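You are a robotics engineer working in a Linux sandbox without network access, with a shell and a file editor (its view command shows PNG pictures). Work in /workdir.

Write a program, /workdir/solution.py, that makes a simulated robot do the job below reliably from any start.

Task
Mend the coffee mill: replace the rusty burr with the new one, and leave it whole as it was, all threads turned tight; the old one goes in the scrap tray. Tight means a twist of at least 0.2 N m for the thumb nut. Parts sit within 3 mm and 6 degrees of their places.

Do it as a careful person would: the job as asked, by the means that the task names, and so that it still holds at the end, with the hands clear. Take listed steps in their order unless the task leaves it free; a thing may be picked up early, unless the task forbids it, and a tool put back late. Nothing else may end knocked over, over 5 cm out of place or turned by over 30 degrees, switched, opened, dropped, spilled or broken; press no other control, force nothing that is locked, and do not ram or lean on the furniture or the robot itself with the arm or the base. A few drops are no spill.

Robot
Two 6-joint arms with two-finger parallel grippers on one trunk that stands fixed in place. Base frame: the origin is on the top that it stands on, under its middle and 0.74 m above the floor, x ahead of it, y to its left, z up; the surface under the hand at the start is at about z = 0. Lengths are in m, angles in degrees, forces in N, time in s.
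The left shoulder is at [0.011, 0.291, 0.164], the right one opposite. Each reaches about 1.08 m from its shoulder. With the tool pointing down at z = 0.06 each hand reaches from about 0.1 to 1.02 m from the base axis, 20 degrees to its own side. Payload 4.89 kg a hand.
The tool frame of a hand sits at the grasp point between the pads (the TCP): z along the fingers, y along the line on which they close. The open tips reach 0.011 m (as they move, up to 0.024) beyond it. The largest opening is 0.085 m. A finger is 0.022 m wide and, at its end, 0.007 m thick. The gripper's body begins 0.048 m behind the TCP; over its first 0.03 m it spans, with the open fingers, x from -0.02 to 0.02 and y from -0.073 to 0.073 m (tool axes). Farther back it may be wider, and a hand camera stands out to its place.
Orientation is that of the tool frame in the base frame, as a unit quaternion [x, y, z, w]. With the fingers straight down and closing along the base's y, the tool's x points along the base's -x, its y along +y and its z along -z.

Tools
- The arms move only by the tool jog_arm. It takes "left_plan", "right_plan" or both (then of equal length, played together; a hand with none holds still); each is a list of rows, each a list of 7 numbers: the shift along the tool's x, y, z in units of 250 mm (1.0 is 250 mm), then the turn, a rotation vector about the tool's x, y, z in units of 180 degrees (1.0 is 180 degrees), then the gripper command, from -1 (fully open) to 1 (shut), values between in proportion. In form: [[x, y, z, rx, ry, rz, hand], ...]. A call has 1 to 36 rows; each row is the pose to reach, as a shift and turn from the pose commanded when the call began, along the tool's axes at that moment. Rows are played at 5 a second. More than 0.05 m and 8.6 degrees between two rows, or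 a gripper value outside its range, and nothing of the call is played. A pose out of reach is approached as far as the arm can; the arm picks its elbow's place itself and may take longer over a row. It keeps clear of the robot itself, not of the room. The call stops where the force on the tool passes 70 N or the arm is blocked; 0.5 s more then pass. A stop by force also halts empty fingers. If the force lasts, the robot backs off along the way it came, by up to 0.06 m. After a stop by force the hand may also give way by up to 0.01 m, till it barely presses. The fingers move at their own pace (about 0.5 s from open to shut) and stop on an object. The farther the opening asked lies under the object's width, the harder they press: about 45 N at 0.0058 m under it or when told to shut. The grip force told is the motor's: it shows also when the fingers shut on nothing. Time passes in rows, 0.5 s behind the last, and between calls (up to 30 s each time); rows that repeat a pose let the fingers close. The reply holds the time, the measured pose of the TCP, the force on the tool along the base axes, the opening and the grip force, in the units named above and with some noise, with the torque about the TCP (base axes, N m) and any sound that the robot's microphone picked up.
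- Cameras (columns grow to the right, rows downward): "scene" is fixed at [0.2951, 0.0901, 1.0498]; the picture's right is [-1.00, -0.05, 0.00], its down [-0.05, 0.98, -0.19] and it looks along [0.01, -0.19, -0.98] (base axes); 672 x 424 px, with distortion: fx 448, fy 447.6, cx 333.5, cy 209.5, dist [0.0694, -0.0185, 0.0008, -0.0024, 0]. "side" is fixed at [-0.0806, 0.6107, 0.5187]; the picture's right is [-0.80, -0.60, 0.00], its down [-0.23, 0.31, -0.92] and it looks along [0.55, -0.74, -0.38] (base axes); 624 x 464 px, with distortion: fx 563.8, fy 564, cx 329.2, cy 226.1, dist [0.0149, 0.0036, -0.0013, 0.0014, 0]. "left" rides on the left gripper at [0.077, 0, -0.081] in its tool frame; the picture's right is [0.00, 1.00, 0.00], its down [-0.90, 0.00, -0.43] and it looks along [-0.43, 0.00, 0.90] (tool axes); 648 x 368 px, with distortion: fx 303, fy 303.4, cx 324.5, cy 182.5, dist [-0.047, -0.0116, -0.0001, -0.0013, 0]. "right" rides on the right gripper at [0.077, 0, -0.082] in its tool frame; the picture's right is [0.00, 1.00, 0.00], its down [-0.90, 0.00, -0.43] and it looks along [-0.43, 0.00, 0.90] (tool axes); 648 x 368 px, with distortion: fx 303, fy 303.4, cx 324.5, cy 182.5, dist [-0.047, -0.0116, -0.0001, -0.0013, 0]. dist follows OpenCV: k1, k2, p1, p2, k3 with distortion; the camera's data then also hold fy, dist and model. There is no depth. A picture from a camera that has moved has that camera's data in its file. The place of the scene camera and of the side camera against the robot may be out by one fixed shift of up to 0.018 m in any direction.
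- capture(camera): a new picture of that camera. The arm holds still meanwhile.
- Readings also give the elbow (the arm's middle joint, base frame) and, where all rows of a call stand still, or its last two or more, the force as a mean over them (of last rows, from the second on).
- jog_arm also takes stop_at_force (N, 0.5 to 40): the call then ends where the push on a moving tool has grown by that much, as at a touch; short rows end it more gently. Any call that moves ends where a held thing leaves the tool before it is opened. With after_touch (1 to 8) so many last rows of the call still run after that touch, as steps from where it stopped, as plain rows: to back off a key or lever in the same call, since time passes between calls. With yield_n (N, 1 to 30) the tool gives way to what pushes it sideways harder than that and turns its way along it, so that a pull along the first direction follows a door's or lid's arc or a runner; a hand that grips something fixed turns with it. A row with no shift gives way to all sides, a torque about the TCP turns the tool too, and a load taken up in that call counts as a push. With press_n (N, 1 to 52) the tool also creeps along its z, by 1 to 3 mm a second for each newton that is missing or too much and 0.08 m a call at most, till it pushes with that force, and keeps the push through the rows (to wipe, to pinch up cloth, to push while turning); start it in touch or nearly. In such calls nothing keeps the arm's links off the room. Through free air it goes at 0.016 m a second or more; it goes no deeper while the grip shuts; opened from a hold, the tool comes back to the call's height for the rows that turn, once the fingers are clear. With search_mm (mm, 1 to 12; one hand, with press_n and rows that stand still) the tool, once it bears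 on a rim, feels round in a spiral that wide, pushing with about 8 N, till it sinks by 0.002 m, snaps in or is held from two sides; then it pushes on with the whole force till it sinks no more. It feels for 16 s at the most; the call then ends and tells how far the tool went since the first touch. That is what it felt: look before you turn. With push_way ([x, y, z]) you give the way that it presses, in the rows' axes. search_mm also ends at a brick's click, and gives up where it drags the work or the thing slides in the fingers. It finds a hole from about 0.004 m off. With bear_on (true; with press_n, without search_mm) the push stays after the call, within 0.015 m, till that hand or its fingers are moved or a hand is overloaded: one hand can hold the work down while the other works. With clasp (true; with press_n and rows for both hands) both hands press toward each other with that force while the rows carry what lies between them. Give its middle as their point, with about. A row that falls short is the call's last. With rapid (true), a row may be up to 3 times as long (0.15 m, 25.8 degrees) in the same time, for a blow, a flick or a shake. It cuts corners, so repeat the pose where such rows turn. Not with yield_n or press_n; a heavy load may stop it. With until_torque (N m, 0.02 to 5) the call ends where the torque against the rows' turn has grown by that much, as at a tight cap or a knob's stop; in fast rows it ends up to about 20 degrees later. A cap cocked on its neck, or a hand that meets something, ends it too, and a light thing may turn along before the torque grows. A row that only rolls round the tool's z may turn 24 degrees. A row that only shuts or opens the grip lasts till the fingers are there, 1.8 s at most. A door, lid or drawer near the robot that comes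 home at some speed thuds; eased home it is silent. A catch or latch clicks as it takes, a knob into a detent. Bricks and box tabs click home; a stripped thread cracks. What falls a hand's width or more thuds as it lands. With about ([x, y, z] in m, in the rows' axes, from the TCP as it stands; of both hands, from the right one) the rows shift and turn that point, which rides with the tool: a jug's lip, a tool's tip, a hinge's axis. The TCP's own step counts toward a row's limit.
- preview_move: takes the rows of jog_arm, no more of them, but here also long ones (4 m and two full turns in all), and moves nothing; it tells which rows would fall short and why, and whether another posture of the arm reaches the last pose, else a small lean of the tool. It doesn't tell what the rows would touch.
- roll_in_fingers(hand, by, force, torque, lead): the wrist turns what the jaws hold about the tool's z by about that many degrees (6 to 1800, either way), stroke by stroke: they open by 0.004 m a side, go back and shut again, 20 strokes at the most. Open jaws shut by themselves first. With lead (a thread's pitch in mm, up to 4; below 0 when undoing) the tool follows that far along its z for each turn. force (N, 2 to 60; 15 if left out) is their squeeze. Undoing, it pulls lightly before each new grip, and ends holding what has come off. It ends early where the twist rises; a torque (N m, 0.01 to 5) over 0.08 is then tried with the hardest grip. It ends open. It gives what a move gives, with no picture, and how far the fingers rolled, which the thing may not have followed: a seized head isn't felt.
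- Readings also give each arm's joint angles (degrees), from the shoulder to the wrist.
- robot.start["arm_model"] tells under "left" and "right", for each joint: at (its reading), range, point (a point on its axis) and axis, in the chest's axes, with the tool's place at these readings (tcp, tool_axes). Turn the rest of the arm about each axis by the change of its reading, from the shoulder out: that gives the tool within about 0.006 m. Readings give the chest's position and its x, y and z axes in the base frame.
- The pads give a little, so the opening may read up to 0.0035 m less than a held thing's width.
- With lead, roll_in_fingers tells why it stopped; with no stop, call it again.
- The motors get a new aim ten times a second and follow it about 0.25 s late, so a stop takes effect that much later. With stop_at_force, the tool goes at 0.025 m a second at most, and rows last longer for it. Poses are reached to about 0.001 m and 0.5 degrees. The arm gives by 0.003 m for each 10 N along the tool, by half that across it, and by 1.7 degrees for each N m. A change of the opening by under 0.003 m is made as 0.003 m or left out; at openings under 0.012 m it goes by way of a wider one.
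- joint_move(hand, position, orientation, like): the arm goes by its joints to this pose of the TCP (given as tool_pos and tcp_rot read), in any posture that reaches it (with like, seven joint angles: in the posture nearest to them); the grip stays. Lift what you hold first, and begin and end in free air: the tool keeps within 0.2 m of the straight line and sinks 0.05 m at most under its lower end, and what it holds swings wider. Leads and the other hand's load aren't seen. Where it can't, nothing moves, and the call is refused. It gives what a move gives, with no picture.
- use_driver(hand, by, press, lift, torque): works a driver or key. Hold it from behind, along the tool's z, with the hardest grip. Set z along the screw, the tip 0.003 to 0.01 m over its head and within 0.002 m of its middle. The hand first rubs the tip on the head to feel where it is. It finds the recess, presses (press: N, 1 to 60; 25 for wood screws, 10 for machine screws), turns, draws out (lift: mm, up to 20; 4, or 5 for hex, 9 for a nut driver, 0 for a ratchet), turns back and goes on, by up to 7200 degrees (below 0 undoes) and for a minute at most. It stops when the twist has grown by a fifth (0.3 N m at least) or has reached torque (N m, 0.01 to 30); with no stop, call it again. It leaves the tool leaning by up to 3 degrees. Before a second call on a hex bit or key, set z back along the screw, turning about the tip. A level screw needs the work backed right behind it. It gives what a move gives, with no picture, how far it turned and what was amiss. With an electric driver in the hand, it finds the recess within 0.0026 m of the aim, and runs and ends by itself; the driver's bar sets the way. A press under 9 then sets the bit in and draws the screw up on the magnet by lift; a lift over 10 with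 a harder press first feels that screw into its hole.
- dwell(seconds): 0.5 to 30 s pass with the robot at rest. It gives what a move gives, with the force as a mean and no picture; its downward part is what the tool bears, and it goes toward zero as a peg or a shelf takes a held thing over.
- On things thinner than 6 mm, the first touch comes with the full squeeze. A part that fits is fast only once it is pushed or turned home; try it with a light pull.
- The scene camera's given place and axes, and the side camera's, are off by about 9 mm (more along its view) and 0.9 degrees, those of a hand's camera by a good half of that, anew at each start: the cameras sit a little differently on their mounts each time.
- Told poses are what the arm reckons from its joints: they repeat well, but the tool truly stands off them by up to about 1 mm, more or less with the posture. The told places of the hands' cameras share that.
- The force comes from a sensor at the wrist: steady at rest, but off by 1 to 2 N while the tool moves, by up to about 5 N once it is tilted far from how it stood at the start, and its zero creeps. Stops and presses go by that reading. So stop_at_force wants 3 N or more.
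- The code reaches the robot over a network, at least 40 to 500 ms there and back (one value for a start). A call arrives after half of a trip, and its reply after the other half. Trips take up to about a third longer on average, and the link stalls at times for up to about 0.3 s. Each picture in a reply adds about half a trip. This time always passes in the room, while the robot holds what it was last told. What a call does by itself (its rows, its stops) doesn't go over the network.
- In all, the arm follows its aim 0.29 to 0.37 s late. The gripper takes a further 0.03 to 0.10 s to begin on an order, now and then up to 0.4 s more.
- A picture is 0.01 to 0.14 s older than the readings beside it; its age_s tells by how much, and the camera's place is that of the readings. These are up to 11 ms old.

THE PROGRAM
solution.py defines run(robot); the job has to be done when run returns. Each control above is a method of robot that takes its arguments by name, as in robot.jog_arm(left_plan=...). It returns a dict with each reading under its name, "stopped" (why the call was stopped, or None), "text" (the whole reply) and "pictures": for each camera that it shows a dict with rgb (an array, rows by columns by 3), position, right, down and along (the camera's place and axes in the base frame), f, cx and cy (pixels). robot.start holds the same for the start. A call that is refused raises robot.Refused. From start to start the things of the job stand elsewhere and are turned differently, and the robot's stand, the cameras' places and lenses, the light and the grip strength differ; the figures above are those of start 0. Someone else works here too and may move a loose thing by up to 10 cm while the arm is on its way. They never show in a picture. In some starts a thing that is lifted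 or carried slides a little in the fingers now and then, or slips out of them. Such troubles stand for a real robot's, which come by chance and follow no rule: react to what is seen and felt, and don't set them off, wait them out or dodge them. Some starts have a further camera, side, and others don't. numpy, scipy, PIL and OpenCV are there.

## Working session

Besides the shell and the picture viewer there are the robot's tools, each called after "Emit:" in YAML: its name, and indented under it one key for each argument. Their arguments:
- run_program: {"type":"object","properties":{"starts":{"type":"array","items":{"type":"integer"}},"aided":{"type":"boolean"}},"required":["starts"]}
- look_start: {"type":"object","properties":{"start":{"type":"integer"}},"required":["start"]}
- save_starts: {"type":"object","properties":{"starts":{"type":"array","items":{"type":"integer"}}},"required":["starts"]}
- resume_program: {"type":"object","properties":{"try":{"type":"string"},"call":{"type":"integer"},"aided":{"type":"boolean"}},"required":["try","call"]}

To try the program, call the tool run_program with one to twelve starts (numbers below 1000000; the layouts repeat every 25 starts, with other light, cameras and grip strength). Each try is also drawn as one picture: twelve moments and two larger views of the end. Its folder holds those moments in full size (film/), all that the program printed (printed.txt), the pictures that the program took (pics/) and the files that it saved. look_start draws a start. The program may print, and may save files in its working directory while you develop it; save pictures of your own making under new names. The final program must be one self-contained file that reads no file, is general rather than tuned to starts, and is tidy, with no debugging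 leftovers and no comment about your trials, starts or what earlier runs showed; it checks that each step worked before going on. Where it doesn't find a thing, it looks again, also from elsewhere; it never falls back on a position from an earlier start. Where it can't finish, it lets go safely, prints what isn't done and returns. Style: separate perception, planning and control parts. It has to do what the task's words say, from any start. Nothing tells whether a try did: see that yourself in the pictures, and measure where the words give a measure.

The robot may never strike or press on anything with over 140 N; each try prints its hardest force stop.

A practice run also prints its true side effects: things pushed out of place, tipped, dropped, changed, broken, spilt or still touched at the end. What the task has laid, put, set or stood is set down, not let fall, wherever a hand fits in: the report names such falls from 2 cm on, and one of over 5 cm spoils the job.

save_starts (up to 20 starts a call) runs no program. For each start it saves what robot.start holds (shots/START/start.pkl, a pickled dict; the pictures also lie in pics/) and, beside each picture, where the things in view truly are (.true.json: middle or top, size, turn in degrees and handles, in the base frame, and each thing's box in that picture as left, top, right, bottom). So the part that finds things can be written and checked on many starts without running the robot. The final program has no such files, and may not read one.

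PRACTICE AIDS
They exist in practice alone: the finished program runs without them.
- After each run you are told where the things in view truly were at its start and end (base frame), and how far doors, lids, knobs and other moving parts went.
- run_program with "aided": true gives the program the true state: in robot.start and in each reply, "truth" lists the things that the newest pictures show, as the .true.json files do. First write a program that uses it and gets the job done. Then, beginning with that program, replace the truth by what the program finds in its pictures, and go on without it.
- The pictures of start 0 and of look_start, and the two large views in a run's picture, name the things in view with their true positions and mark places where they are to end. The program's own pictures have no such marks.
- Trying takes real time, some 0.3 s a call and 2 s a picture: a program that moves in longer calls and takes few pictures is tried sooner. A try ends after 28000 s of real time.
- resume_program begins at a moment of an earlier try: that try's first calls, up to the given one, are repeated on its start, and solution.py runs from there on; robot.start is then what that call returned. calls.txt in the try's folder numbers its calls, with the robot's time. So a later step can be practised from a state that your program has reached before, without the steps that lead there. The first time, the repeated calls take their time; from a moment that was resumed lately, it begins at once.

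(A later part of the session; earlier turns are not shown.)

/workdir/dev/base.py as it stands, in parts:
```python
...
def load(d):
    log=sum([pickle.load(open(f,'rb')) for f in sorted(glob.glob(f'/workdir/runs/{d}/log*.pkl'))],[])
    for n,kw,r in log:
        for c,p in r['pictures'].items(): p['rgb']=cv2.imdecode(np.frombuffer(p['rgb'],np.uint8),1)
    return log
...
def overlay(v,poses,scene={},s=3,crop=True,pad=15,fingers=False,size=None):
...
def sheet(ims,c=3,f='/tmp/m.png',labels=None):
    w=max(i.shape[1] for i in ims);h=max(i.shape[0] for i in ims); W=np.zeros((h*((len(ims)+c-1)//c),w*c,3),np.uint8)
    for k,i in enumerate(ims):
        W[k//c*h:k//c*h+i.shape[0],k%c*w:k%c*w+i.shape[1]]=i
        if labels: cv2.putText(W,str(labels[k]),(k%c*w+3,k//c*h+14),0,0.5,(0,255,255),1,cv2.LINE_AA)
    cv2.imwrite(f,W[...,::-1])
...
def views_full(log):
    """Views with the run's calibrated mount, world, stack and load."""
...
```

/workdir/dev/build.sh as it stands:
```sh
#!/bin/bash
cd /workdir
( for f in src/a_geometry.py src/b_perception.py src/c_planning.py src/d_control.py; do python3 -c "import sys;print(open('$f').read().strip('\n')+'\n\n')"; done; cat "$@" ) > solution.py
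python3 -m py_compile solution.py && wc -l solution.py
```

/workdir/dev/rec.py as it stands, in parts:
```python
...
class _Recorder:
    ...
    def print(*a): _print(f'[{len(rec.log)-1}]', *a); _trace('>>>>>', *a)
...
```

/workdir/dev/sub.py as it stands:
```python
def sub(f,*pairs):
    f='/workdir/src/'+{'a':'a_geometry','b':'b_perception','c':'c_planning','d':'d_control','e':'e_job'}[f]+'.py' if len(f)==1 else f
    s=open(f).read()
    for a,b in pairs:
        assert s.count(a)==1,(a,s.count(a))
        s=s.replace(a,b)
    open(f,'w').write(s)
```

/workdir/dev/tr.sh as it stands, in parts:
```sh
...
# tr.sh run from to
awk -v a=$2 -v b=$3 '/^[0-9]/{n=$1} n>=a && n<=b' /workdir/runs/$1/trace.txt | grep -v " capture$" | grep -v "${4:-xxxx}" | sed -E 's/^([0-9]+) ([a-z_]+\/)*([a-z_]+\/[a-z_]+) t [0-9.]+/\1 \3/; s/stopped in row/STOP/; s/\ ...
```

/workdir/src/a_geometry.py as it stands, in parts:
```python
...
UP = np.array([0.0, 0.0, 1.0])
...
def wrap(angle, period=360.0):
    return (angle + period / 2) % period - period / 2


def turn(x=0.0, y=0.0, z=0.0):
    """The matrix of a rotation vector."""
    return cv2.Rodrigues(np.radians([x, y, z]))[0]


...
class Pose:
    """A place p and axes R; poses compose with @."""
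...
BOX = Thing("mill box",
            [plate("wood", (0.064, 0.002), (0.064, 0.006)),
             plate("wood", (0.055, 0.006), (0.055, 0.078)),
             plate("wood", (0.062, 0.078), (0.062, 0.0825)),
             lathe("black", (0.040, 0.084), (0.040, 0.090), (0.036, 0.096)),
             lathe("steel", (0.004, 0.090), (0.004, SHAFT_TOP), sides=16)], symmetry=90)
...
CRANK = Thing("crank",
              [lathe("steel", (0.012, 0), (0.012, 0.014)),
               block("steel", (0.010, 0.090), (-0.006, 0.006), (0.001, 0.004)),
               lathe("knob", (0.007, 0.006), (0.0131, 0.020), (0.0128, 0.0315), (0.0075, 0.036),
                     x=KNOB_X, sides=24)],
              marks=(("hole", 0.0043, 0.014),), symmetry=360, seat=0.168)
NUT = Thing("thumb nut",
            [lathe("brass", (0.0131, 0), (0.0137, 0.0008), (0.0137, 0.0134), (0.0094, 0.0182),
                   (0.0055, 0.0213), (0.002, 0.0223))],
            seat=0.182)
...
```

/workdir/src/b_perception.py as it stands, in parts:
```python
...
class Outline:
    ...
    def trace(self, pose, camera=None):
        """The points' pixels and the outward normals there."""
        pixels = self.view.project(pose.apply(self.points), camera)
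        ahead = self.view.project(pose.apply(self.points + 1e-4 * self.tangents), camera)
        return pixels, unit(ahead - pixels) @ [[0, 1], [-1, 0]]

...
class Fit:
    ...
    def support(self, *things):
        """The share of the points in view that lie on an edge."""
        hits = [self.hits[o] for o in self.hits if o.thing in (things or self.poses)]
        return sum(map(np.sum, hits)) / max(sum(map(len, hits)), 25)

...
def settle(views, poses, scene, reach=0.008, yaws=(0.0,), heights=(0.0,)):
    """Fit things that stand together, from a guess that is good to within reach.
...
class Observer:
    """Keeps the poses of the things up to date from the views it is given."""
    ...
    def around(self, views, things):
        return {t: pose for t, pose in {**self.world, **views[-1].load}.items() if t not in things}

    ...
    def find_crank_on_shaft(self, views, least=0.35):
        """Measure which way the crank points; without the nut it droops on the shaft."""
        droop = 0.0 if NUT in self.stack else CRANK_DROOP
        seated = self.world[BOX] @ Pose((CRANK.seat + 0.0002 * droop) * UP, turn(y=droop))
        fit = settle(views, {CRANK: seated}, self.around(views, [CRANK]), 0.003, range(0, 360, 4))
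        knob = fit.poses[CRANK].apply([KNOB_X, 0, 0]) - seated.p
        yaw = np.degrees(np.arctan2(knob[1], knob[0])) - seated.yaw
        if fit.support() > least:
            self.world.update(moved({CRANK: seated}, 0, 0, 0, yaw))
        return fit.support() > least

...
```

```bash
cd /workdir; grep -E "^      crank|^>>>|^(4[89]|5[0-8]) " runs/022_start213/trace.txt | sed -E 's/ t [0-9.]+//; s/ F .*//' | head -20 | cut -c1-150; cut -c1-110 /tmp/o3.txt | tail -n +7
cat > /tmp/t.py <<'E'
exec(open('/workdir/dev/base.py').read())
V=views_full(load('022_start213')); cs=[c for c in V if 50<c<58]
sheet([overlay(V[c],{CRANK:V[c].world[CRANK]},V[c].world,size=300,pad=60) for c in cs],4,labels=cs)
E
python3 /tmp/t.py
```

```text
      crank True u0.91 [0.1467, -0.0637, 0.168] y-87.3 t0.0 ERR [0.9, 0.4, 0.5] y-0.3 truetilt 0 0.6s
      crank True u0.91 [0.1469, -0.0638, 0.1694] y-87.6 t7.0 ERR [0.3, 1.2, 4.9] y0.4 truetilt 7 0.3s
48 set_aside/free_and_take/take/pick/reach_round/slide l [0.1463, -0.0642, 0.24]
49 set_aside/free_and_take/take/pick/reach_round/slide l [0.1464, -0.0642, 0.195]
50 set_aside/free_and_take/take/pick/reach_round/confirm/spot capture
      crank True u0.90 [0.1471, -0.0637, 0.1694] y-153.7 t7.0 ERR [0.5, 1.3, 4.9] y-65.7 truetilt 7 0.4s
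51 set_aside/free_and_take/take/pick/reach_round/confirm/rise/slide l [0.1462, -0.064, 0.2143]
>>>>> Trying again: the crank has moved.
52 set_aside/free_and_take/take/pick/reach_round/go_to_best l [0.147, -0.0634, 0.2398]
53 set_aside/free_and_take/take/pick/reach_round/confirm/spot capture
      crank True u0.80 [0.147, -0.0637, 0.1694] y-88.4 t7.0 ERR [0.5, 1.3, 4.9] y-0.4 truetilt 7 0.4s
>>>>> Trying again: the crank has moved.
54 set_aside/free_and_take/take/pick/reach_round/go_to_best l [0.1471, -0.0635, 0.2394]
55 set_aside/free_and_take/take/pick/reach_round/go_to_best l [0.1471, -0.0636, 0.2399]
56 set_aside/free_and_take/take/pick/reach_round/confirm/spot capture
      crank True u0.88 [0.1474, -0.0635, 0.1694] y-87.8 t7.0 ERR [0.8, 1.6, 4.9] y0.2 truetilt 7 0.3s
57 set_aside/free_and_take/take/pick/reach_round/slide l [0.1471, -0.0636, 0.2399]
58 set_aside/free_and_take/take/pick/reach_round/slide l [0.1472, -0.0636, 0.1946]
      crank True u0.80 [0.1473, -0.0636, 0.1694] y-87.5 t7.0 ERR [0.7, 1.4, 4.9] y0.5 truetilt 7 0.4s
>>>>> Trying again: the cover slipped from the fingers.
BAD 018_31_355 crank seen 3 t 179 -> None (0.34 0.09 d219) (0.43 0.21 d221) (0.33 0.24 d209) (0.51 0.16 d270) 
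BAD 018_31_401 crank seen 3 t 179 -> None (0.35 0.23 d228) (0.38 0.19 d206) (0.39 0.25 d206) (0.47 0.29 d236) 
BAD 018_31_438 crank seen 3 t 179 -> None (0.30 0.09 d269) (0.25 0.02 d226) (0.28 0.05 d230) (0.27 0.03 d244) 
BAD 018_31_445 crank seen 2 t 179 -> None (0.70 0.30 d1) (0.40 0.32 d16) (0.44 0.16 d76) (0.43 0.18 d137) 14s
BAD 018_34_100 crank seen 2 t 74 -> ([3.0, 5.0, -1.0], 89) (0.55 0.44 d6) (0.40 0.23 d222) (0.19 0.15 d242) (0
```

View /tmp/m.png

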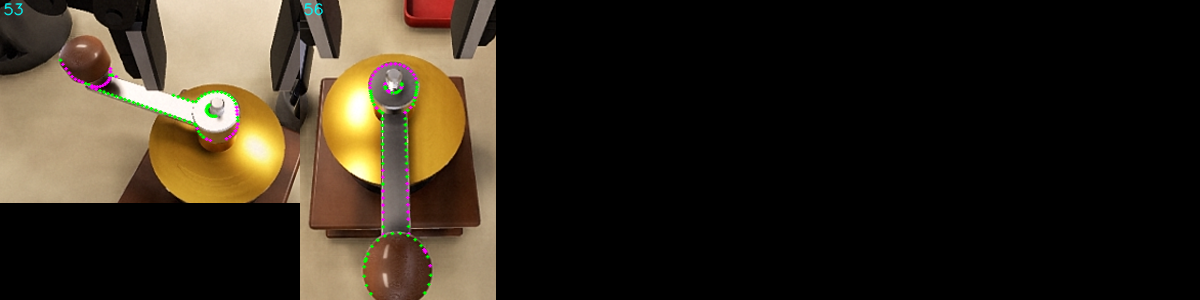

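```bash
cd /workdir; cat > /tmp/t.py <<'E'
exec(open('/workdir/dev/base.py').read())
R=[]
for d in sorted(glob.glob('runs/017_*')+glob.glob('runs/02[12]_*')):
    T=open(d+'/trace.txt').read().split('\n'); d=d[5:]; V=views_full(load(d)); cs=set()
    for l in T:
        if l[:1].isdigit(): c=int(l.split()[0])
        elif l.startswith('      crank '): cs.add(c)
    for c in sorted(cs):
        v=V[c]
        if CRANK not in v.stack or CRANK not in v.now or 'calib' in v.chain: continue
        o=Observer(); o.world.update(v.world); droop=0 if NUT in v.stack else 7
        seated=v.world[BOX]@Pose((CRANK.seat+0.0002*droop)*UP,turn(y=droop)); out=[]
        for yaws in (range(0,360,4),v.now[CRANK].yaw-seated.yaw+np.arange(-15,16,3)+1.3):
            f=settle([v],{CRANK:seated},o.around([v],[CRANK]),0.003,yaws); out+=[wrap(f.poses[CRANK].yaw-v.now[CRANK].yaw),f.support(),sum(map(np.sum,f.hits.values()))]
        R.append(out)
        if abs(out[0])>3 or abs(out[3])>3: print(d,c,np.round(out,2))
R=np.array(R); print(len(R),np.sort(R[:,4])[:10].round(2),np.sort(R[:,5])[:10].round())
E
python3 /tmp/t.py
```

```text
017_start110 233 [-3.06  0.86 27.46 -2.81  0.83 26.52]
022_start213 50 [-66.07   0.63  31.33   0.68   0.68  67.54]
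98 [0.48 0.49 0.5  0.51 0.52 0.52 0.53 0.53 0.54 0.54] [19. 23. 23. 24. 24. 27. 28. 28. 28. 29.]
```

```bash
cd /workdir; python3 - <<'E'
exec(open('/workdir/dev/sub.py').read())
sub('b',('''        fit = settle(views, {CRANK: seated}, self.around(views, [CRANK]), 0.003, range(0, 360, 4))
''','''        as_before = self.world[CRANK].yaw - seated.yaw + np.arange(-12, 13, 3)
        fit, other = (settle(views, {CRANK: seated}, self.around(views, [CRANK]), 0.003, yaws)
                      for yaws in (as_before, range(0, 360, 4)))
        if other.support() > fit.support() + 0.1:
            fit = other
'''))
E
rm -rf src_v3; cp -r src src_v3; dev/build.sh src/e_job.py dev/rec.py
```

```text
2206 solution.py
```

Emit:
run_program:
  starts: [320,321,324,318,313,303,308,315,317,310,322,312]

```text
start 320: the program ran to its end; ended at 555 s after 212 calls; force stops 0; side effects: none; picture: runs/023_start320/film.png
truly, at the start (base frame, m): coffee mill box middle [0.269, -0.154, 0.096], turned -69.0 degrees; new burr middle [0.048, -0.24, 0.014], turned -161.0 degrees; mill hopper middle [0.269, -0.154, 0.116], turned -69.0 degrees; hopper cover middle [0.269, -0.154, 0.152], turned -69.0 degrees; mill crank middle [0.283, -0.193, 0.186], turned -69.0 degrees; thumb nut middle [0.269, -0.154, 0.193], turned -69.0 degrees; scrap tray top [0.26, 0.18, 0.004], turned -90.0 degrees; leaflet middle [0.511, -0.101, 0.133], turned -89.0 degrees
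truly, at the end (base frame, m): coffee mill box middle [0.268, -0.154, 0.096], turned -70.0 degrees; mill hopper middle [0.267, -0.153, 0.116], turned -73.0 degrees; hopper cover middle [0.268, -0.153, 0.151], turned -70.0 degrees; mill crank middle [0.284, -0.192, 0.186], turned -68.0 degrees; thumb nut middle [0.268, -0.154, 0.193], turned -99.0 degrees; rusty burr middle [0.262, 0.181, 0.018], turned 90.0 degrees; scrap tray top [0.26, 0.18, 0.004], turned -90.0 degrees; scrap tray middle [0.26, 0.18, 0.011], turned -90.0 degrees
[210] The mill is mended.

start 321: the program ran to its end; ended at 495 s after 214 calls; force stops 0; side effects: none; picture: runs/023_start321/film.png
truly, at the start (base frame, m): coffee mill box middle [0.347, -0.085, 0.096], turned -83.0 degrees; new burr middle [0.22, -0.196, 0.014], turned 112.0 degrees; mill hopper middle [0.347, -0.085, 0.116], turned -83.0 degrees; hopper cover middle [0.347, -0.085, 0.152], turned -83.0 degrees; mill crank middle [0.352, -0.126, 0.186], turned -83.0 degrees; thumb nut middle [0.347, -0.085, 0.193], turned -83.0 degrees; scrap tray top [0.31, 0.23, 0.004], turned -90.0 degrees; leaflet middle [0.636, -0.003, 0.133], turned -79.0 degrees; scrap tray middle [0.31, 0.23, 0.011], turned -90.0 degrees
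truly, at the end (base frame, m): coffee mill box middle [0.347, -0.083, 0.096], turned -82.0 degrees; new burr middle [0.347, -0.083, 0.104], turned 118.0 degrees; mill hopper middle [0.346, -0.082, 0.116], turned -84.0 degrees; hopper cover middle [0.347, -0.083, 0.151], turned -83.0 degrees; mill crank middle [0.355, -0.123, 0.186], turned -80.0 degrees; thumb nut middle [0.347, -0.083, 0.193], turned 135.0 degrees; rusty burr middle [0.31, 0.23, 0.018], turned -135.0 degrees; scrap tray top [0.31, 0.23, 0.004], turned -90.0 degrees; scrap tray middle [0.31, 0.23, 0.011], turned -90.0 degrees
[212] The mill is mended.

start 324: the program ran to its end; ended at 1228 s after 478 calls; force stops 0; side effects: none; picture: runs/023_start324/film.png
truly, at the start (base frame, m): coffee mill box middle [0.274, -0.146, 0.096], turned -114.0 degrees; new burr middle [0.2, -0.285, 0.014], turned 127.0 degrees; mill hopper middle [0.274, -0.146, 0.116], turned -114.0 degrees; hopper cover middle [0.274, -0.146, 0.152], turned -114.0 degrees; mill crank middle [0.257, -0.184, 0.186], turned -114.0 degrees; thumb nut middle [0.274, -0.146, 0.193], turned -114.0 degrees; scrap tray top [0.21, 0.23, 0.004], turned -90.0 degrees; leaflet middle [0.52, -0.152, 0.133], turned -80.0 degrees
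truly, at the end (base frame, m): coffee mill box middle [0.275, -0.147, 0.096], turned -115.0 degrees; new burr middle [0.275, -0.147, 0.104], turned 119.0 degrees; mill hopper middle [0.274, -0.146, 0.116], turned -115.0 degrees; hopper cover middle [0.275, -0.147, 0.151], turned -114.0 degrees; mill crank middle [0.259, -0.185, 0.186], turned -113.0 degrees; thumb nut middle [0.275, -0.147, 0.193], turned -68.0 degrees; rusty burr middle [0.212, 0.23, 0.018], turned -151.0 degrees; scrap tray top [0.21, 0.23, 0.004], turned -90.0 degrees; scrap tray middle [0.21, 0.23, 0.011], turned -90.0 degrees
[165] Trying again: the crank slipped from the fingers.
[200] Trying again: the crank could not be reached: the fingers met something.
[229] Trying again: the crank could not be reached: the fingers met something.
[276] Trying again: the crank could not be reached: the fingers met something.
[321] Trying again: the crank could not be reached: the fingers met something.
[368] Trying again: the crank slipped from the fingers.
[476] The mill is mended.

start 318: the program ran to its end; ended at 586 s after 256 calls; force stops 0; side effects: none; picture: runs/023_start318/film.png
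truly, at the start (base frame, m): coffee mill box middle [0.284, -0.235, 0.096], turned -109.0 degrees; new burr middle [0.074, -0.094, 0.014], turned -67.0 degrees; mill hopper middle [0.284, -0.235, 0.116], turned -109.0 degrees; hopper cover middle [0.284, -0.235, 0.152], turned -109.0 degrees; mill crank middle [0.27, -0.275, 0.186], turned -109.0 degrees; thumb nut middle [0.284, -0.235, 0.193], turned -109.0 degrees; scrap tray top [0.21, 0.23, 0.004], turned -90.0 degrees; leaflet middle [0.55, -0.196, 0.133], turned -95.0 degrees
truly, at the end (base frame, m): coffee mill box middle [0.285, -0.234, 0.096], turned -111.0 degrees; new burr middle [0.285, -0.234, 0.104], turned -40.0 degrees; mill hopper middle [0.285, -0.235, 0.116], turned -108.0 degrees; hopper cover middle [0.286, -0.234, 0.151], turned -111.0 degrees; mill crank middle [0.271, -0.273, 0.186], turned -110.0 degrees; thumb nut middle [0.285, -0.234, 0.193], turned -52.0 degrees; rusty burr middle [0.211, 0.229, 0.018], turned 165.0 degrees; scrap tray top [0.21, 0.23, 0.004], turned -90.0 degrees; scrap tray middle [0.21, 0.23, 0.011], turned -90.0 degrees
[113] Trying again: the new burr slipped from the fingers.
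[196] Trying again: the thumb nut slipped from the fingers.
[254] The mill is mended.

start 313: the program ran to its end; ended at 646 s after 294 calls; force stops 0; side effects: none; picture: runs/023_start313/film.png
truly, at the start (base frame, m): coffee mill box middle [0.146, -0.064, 0.096], turned -87.0 degrees; new burr middle [0.303, -0.325, 0.014], turned 66.0 degrees; mill hopper middle [0.146, -0.064, 0.116], turned -87.0 degrees; hopper cover middle [0.146, -0.064, 0.152], turned -87.0 degrees; mill crank middle [0.148, -0.106, 0.186], turned -87.0 degrees; thumb nut middle [0.146, -0.064, 0.193], turned -87.0 degrees; scrap tray top [0.21, 0.18, 0.004], turned -90.0 degrees; leaflet middle [0.458, -0.254, 0.133], turned -94.0 degrees
truly, at the end (base frame, m): coffee mill box middle [0.144, -0.065, 0.096], turned -88.0 degrees; new burr middle [0.143, -0.065, 0.104], turned 158.0 degrees; mill hopper middle [0.143, -0.066, 0.116], turned -90.0 degrees; hopper cover middle [0.143, -0.065, 0.151], turned -88.0 degrees; mill crank middle [0.145, -0.106, 0.186], turned -89.0 degrees; thumb nut middle [0.144, -0.065, 0.193], turned -66.0 degrees; rusty burr middle [0.21, 0.18, 0.018], turned 1.0 degrees; scrap tray top [0.21, 0.18, 0.004], turned -90.0 degrees; scrap tray middle [0.21, 0.18, 0.011], turned -90.0 degrees
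[292] The mill is mended.

start 303: the program ran to its end; ended at 480 s after 208 calls; force stops 0; side effects: none; picture: runs/023_start303/film.png
truly, at the start (base frame, m): coffee mill box middle [0.173, -0.205, 0.096], turned -83.0 degrees; new burr middle [0.17, -0.333, 0.014], turned -76.0 degrees; mill hopper middle [0.173, -0.205, 0.116], turned -83.0 degrees; hopper cover middle [0.173, -0.205, 0.152], turned -83.0 degrees; mill crank middle [0.178, -0.247, 0.186], turned -83.0 degrees; thumb nut middle [0.173, -0.205, 0.193], turned -83.0 degrees; scrap tray top [0.16, 0.13, 0.004], turned -90.0 degrees; leaflet middle [0.429, -0.11, 0.133], turned -73.0 degrees
truly, at the end (base frame, m): coffee mill box middle [0.172, -0.205, 0.096], turned -83.0 degrees; mill hopper middle [0.171, -0.205, 0.116], turned -87.0 degrees; hopper cover middle [0.172, -0.206, 0.151], turned -83.0 degrees; mill crank middle [0.178, -0.246, 0.186], turned -83.0 degrees; thumb nut middle [0.172, -0.205, 0.193], turned -52.0 degrees; rusty burr middle [0.162, 0.13, 0.018], turned -134.0 degrees; scrap tray top [0.16, 0.13, 0.004], turned -90.0 degrees; scrap tray middle [0.16, 0.13, 0.011], turned -90.0 degrees
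[206] The mill is mended.

start 308: the program ran to its end; ended at 480 s after 234 calls; force stops 0; side effects: none; picture: runs/023_start308/film.png
truly, at the start (base frame, m): coffee mill box middle [0.239, -0.248, 0.096], turned -93.0 degrees; new burr middle [0.198, -0.4, 0.014], turned -76.0 degrees; mill hopper middle [0.239, -0.248, 0.116], turned -93.0 degrees; hopper cover middle [0.239, -0.248, 0.152], turned -93.0 degrees; mill crank middle [0.237, -0.289, 0.186], turned -93.0 degrees; thumb nut middle [0.239, -0.248, 0.193], turned -93.0 degrees; scrap tray top [0.26, 0.13, 0.004], turned -90.0 degrees; leaflet middle [0.52, -0.146, 0.133], turned -73.0 degrees
truly, at the end (base frame, m): coffee mill box middle [0.239, -0.248, 0.096], turned -93.0 degrees; new burr middle [0.24, -0.248, 0.104], turned 101.0 degrees; mill hopper middle [0.239, -0.249, 0.116], turned -94.0 degrees; hopper cover middle [0.239, -0.248, 0.151], turned -97.0 degrees; mill crank middle [0.238, -0.289, 0.186], turned -92.0 degrees; thumb nut middle [0.239, -0.248, 0.193], turned -76.0 degrees; rusty burr middle [0.261, 0.13, 0.018], turned -136.0 degrees; scrap tray top [0.26, 0.13, 0.004], turned -90.0 degrees; scrap tray middle [0.26, 0.13, 0.011], turned -90.0 degrees
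[232] The mill is mended.

start 315: the program ran to its end; ended at 431 s after 207 calls; force stops 0; side effects: none; picture: runs/023_start315/film.png
truly, at the start (base frame, m): coffee mill box middle [0.241, -0.047, 0.096], turned -93.0 degrees; new burr middle [0.344, -0.399, 0.014], turned 130.0 degrees; mill hopper middle [0.241, -0.047, 0.116], turned -93.0 degrees; hopper cover middle [0.241, -0.047, 0.152], turned -93.0 degrees; mill crank middle [0.239, -0.089, 0.186], turned -93.0 degrees; thumb nut middle [0.241, -0.047, 0.193], turned -93.0 degrees; scrap tray top [0.36, 0.23, 0.004], turned -90.0 degrees; scrap tray middle [0.36, 0.23, 0.011], turned -90.0 degrees; leaflet middle [0.694, -0.194, 0.133], turned -85.0 degrees
truly, at the end (base frame, m): coffee mill box middle [0.24, -0.048, 0.096], turned -92.0 degrees; new burr middle [0.24, -0.048, 0.104], turned 99.0 degrees; mill hopper middle [0.24, -0.047, 0.116], turned -89.0 degrees; hopper cover middle [0.24, -0.048, 0.152], turned -93.0 degrees; mill crank middle [0.237, -0.089, 0.186], turned -94.0 degrees; thumb nut middle [0.24, -0.048, 0.193], turned 152.0 degrees; rusty burr middle [0.361, 0.23, 0.018], turned -136.0 degrees; scrap tray top [0.36, 0.23, 0.004], turned -90.0 degrees; scrap tray middle [0.36, 0.23, 0.011], turned -90.0 degrees
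[205] The mill is mended.

start 317: the program ran to its end; ended at 485 s after 214 calls; force stops 0; side effects: none; picture: runs/023_start317/film.png
truly, at the start (base frame, m): coffee mill box middle [0.252, -0.063, 0.096], turned -151.0 degrees; new burr middle [0.205, -0.402, 0.014], turned -124.0 degrees; mill hopper middle [0.252, -0.063, 0.116], turned -151.0 degrees; hopper cover middle [0.252, -0.063, 0.152], turned -151.0 degrees; mill crank middle [0.216, -0.083, 0.186], turned -151.0 degrees; thumb nut middle [0.252, -0.063, 0.193], turned -151.0 degrees; scrap tray top [0.26, 0.23, 0.004], turned -90.0 degrees; leaflet middle [0.505, -0.174, 0.133], turned -80.0 degrees
truly, at the end (base frame, m): coffee mill box middle [0.251, -0.061, 0.096], turned -151.0 degrees; new burr middle [0.251, -0.06, 0.104], turned -140.0 degrees; mill hopper middle [0.251, -0.06, 0.116], turned -151.0 degrees; hopper cover middle [0.251, -0.06, 0.152], turned -151.0 degrees; mill crank middle [0.215, -0.081, 0.186], turned -151.0 degrees; thumb nut middle [0.251, -0.061, 0.193], turned 70.0 degrees; rusty burr middle [0.26, 0.231, 0.018], turned 180.0 degrees; scrap tray top [0.26, 0.23, 0.004], turned -90.0 degrees; scrap tray middle [0.26, 0.23, 0.011], turned -90.0 degrees
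[212] The mill is mended.

start 310: the program ran to its end; ended at 475 s after 217 calls; force stops 0; side effects: none; picture: runs/023_start310/film.png
truly, at the start (base frame, m): coffee mill box middle [0.184, -0.124, 0.096], turned -53.0 degrees; new burr middle [0.264, 0.097, 0.014], turned 113.0 degrees; mill hopper middle [0.184, -0.124, 0.116], turned -53.0 degrees; hopper cover middle [0.184, -0.124, 0.152], turned -53.0 degrees; mill crank middle [0.209, -0.157, 0.186], turned -53.0 degrees; thumb nut middle [0.184, -0.124, 0.193], turned -53.0 degrees; scrap tray top [0.36, 0.38, 0.004], turned -90.0 degrees; leaflet middle [0.545, 0.06, 0.133], turned -97.0 degrees
truly, at the end (base frame, m): coffee mill box middle [0.188, -0.119, 0.096], turned -58.0 degrees; new burr middle [0.189, -0.119, 0.104], turned 70.0 degrees; mill hopper middle [0.189, -0.118, 0.116], turned -59.0 degrees; hopper cover middle [0.189, -0.119, 0.151], turned -58.0 degrees; mill crank middle [0.21, -0.154, 0.186], turned -58.0 degrees; thumb nut middle [0.188, -0.119, 0.193], turned -34.0 degrees; rusty burr middle [0.362, 0.38, 0.018], turned 60.0 degrees; scrap tray top [0.36, 0.38, 0.004], turned -90.0 degrees; scrap tray middle [0.36, 0.38, 0.011], turned -90.0 degrees
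[215] The mill is mended.

start 322: the program ran to its end; ended at 496 s after 244 calls; force stops 0; side effects: none; picture: runs/023_start322/film.png
truly, at the start (base frame, m): coffee mill box middle [0.209, -0.077, 0.096], turned -148.0 degrees; new burr middle [0.266, -0.206, 0.014], turned 57.0 degrees; mill hopper middle [0.209, -0.077, 0.116], turned -148.0 degrees; hopper cover middle [0.209, -0.077, 0.152], turned -148.0 degrees; mill crank middle [0.173, -0.099, 0.186], turned -148.0 degrees; thumb nut middle [0.209, -0.077, 0.193], turned -148.0 degrees; scrap tray top [0.21, 0.23, 0.004], turned -90.0 degrees; leaflet middle [0.549, -0.195, 0.133], turned -90.0 degrees
truly, at the end (base frame, m): coffee mill box middle [0.208, -0.076, 0.096], turned -148.0 degrees; new burr middle [0.207, -0.076, 0.104], turned 44.0 degrees; mill hopper middle [0.207, -0.076, 0.116], turned -144.0 degrees; hopper cover middle [0.207, -0.076, 0.151], turned -107.0 degrees; mill crank middle [0.173, -0.098, 0.186], turned -147.0 degrees; thumb nut middle [0.208, -0.076, 0.193], turned -86.0 degrees; rusty burr middle [0.211, 0.231, 0.018], turned -165.0 degrees; scrap tray top [0.21, 0.23, 0.004], turned -90.0 degrees; scrap tray middle [0.21, 0.23, 0.011], turned -90.0 degrees
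[140] Trying again: the cover slipped from the fingers.
[195] Trying again: the thumb nut slipped from the fingers.
[242] The mill is mended.

start 312: the program ran to its end; ended at 487 s after 226 calls; force stops 0; side effects: none; picture: runs/023_start312/film.png
truly, at the start (base frame, m): coffee mill box middle [0.436, -0.132, 0.096], turned -42.0 degrees; new burr middle [0.254, -0.343, 0.014], turned -52.0 degrees; mill hopper middle [0.436, -0.132, 0.116], turned -42.0 degrees; hopper cover middle [0.436, -0.132, 0.152], turned -42.0 degrees; mill crank middle [0.467, -0.16, 0.186], turned -42.0 degrees; thumb nut middle [0.436, -0.132, 0.193], turned -42.0 degrees; scrap tray top [0.36, 0.18, 0.004], turned -90.0 degrees; leaflet middle [0.685, -0.226, 0.133], turned -81.0 degrees
truly, at the end (base frame, m): coffee mill box middle [0.436, -0.131, 0.096], turned -42.0 degrees; new burr middle [0.436, -0.132, 0.104], turned -49.0 degrees; mill hopper middle [0.435, -0.132, 0.116], turned -44.0 degrees; hopper cover middle [0.436, -0.132, 0.151], turned -43.0 degrees; mill crank middle [0.467, -0.158, 0.186], turned -41.0 degrees; thumb nut middle [0.436, -0.131, 0.193], turned -11.0 degrees; rusty burr middle [0.36, 0.18, 0.018], turned 135.0 degrees; scrap tray top [0.36, 0.18, 0.004], turned -90.0 degrees; scrap tray middle [0.36, 0.18, 0.011], turned -90.0 degrees
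[79] Trying again: the hopper slipped from the fingers.
[224] The mill is mended.
```

```bash
cd /workdir && ls && wc -l src/*.py solution.py && cat dev/build.sh && diff -rq src src_v3; ls runs 2>/dev/null | tail -15
```

```text
__pycache__
dev
pics
runs
shots
solution.py
src
src_v1
src_v2
src_v3
start0
   282 src/a_geometry.py
   570 src/b_perception.py
   485 src/c_planning.py
   128 src/d_control.py
   651 src/e_job.py
  2206 solution.py
  4322 total
#!/bin/bash
cd /workdir
( for f in src/a_geometry.py src/b_perception.py src/c_planning.py src/d_control.py; do python3 -c "import sys;print(open('$f').read().strip('\n')+'\n\n')"; done; cat "$@" ) > solution.py
python3 -m py_compile solution.py && wc -l solution.py
022_start213
022_start221
022_start224
023_start303
023_start308
023_start310
023_start312
023_start313
023_start315
023_start317
023_start318
023_start320
023_start321
023_start322
023_start324
```

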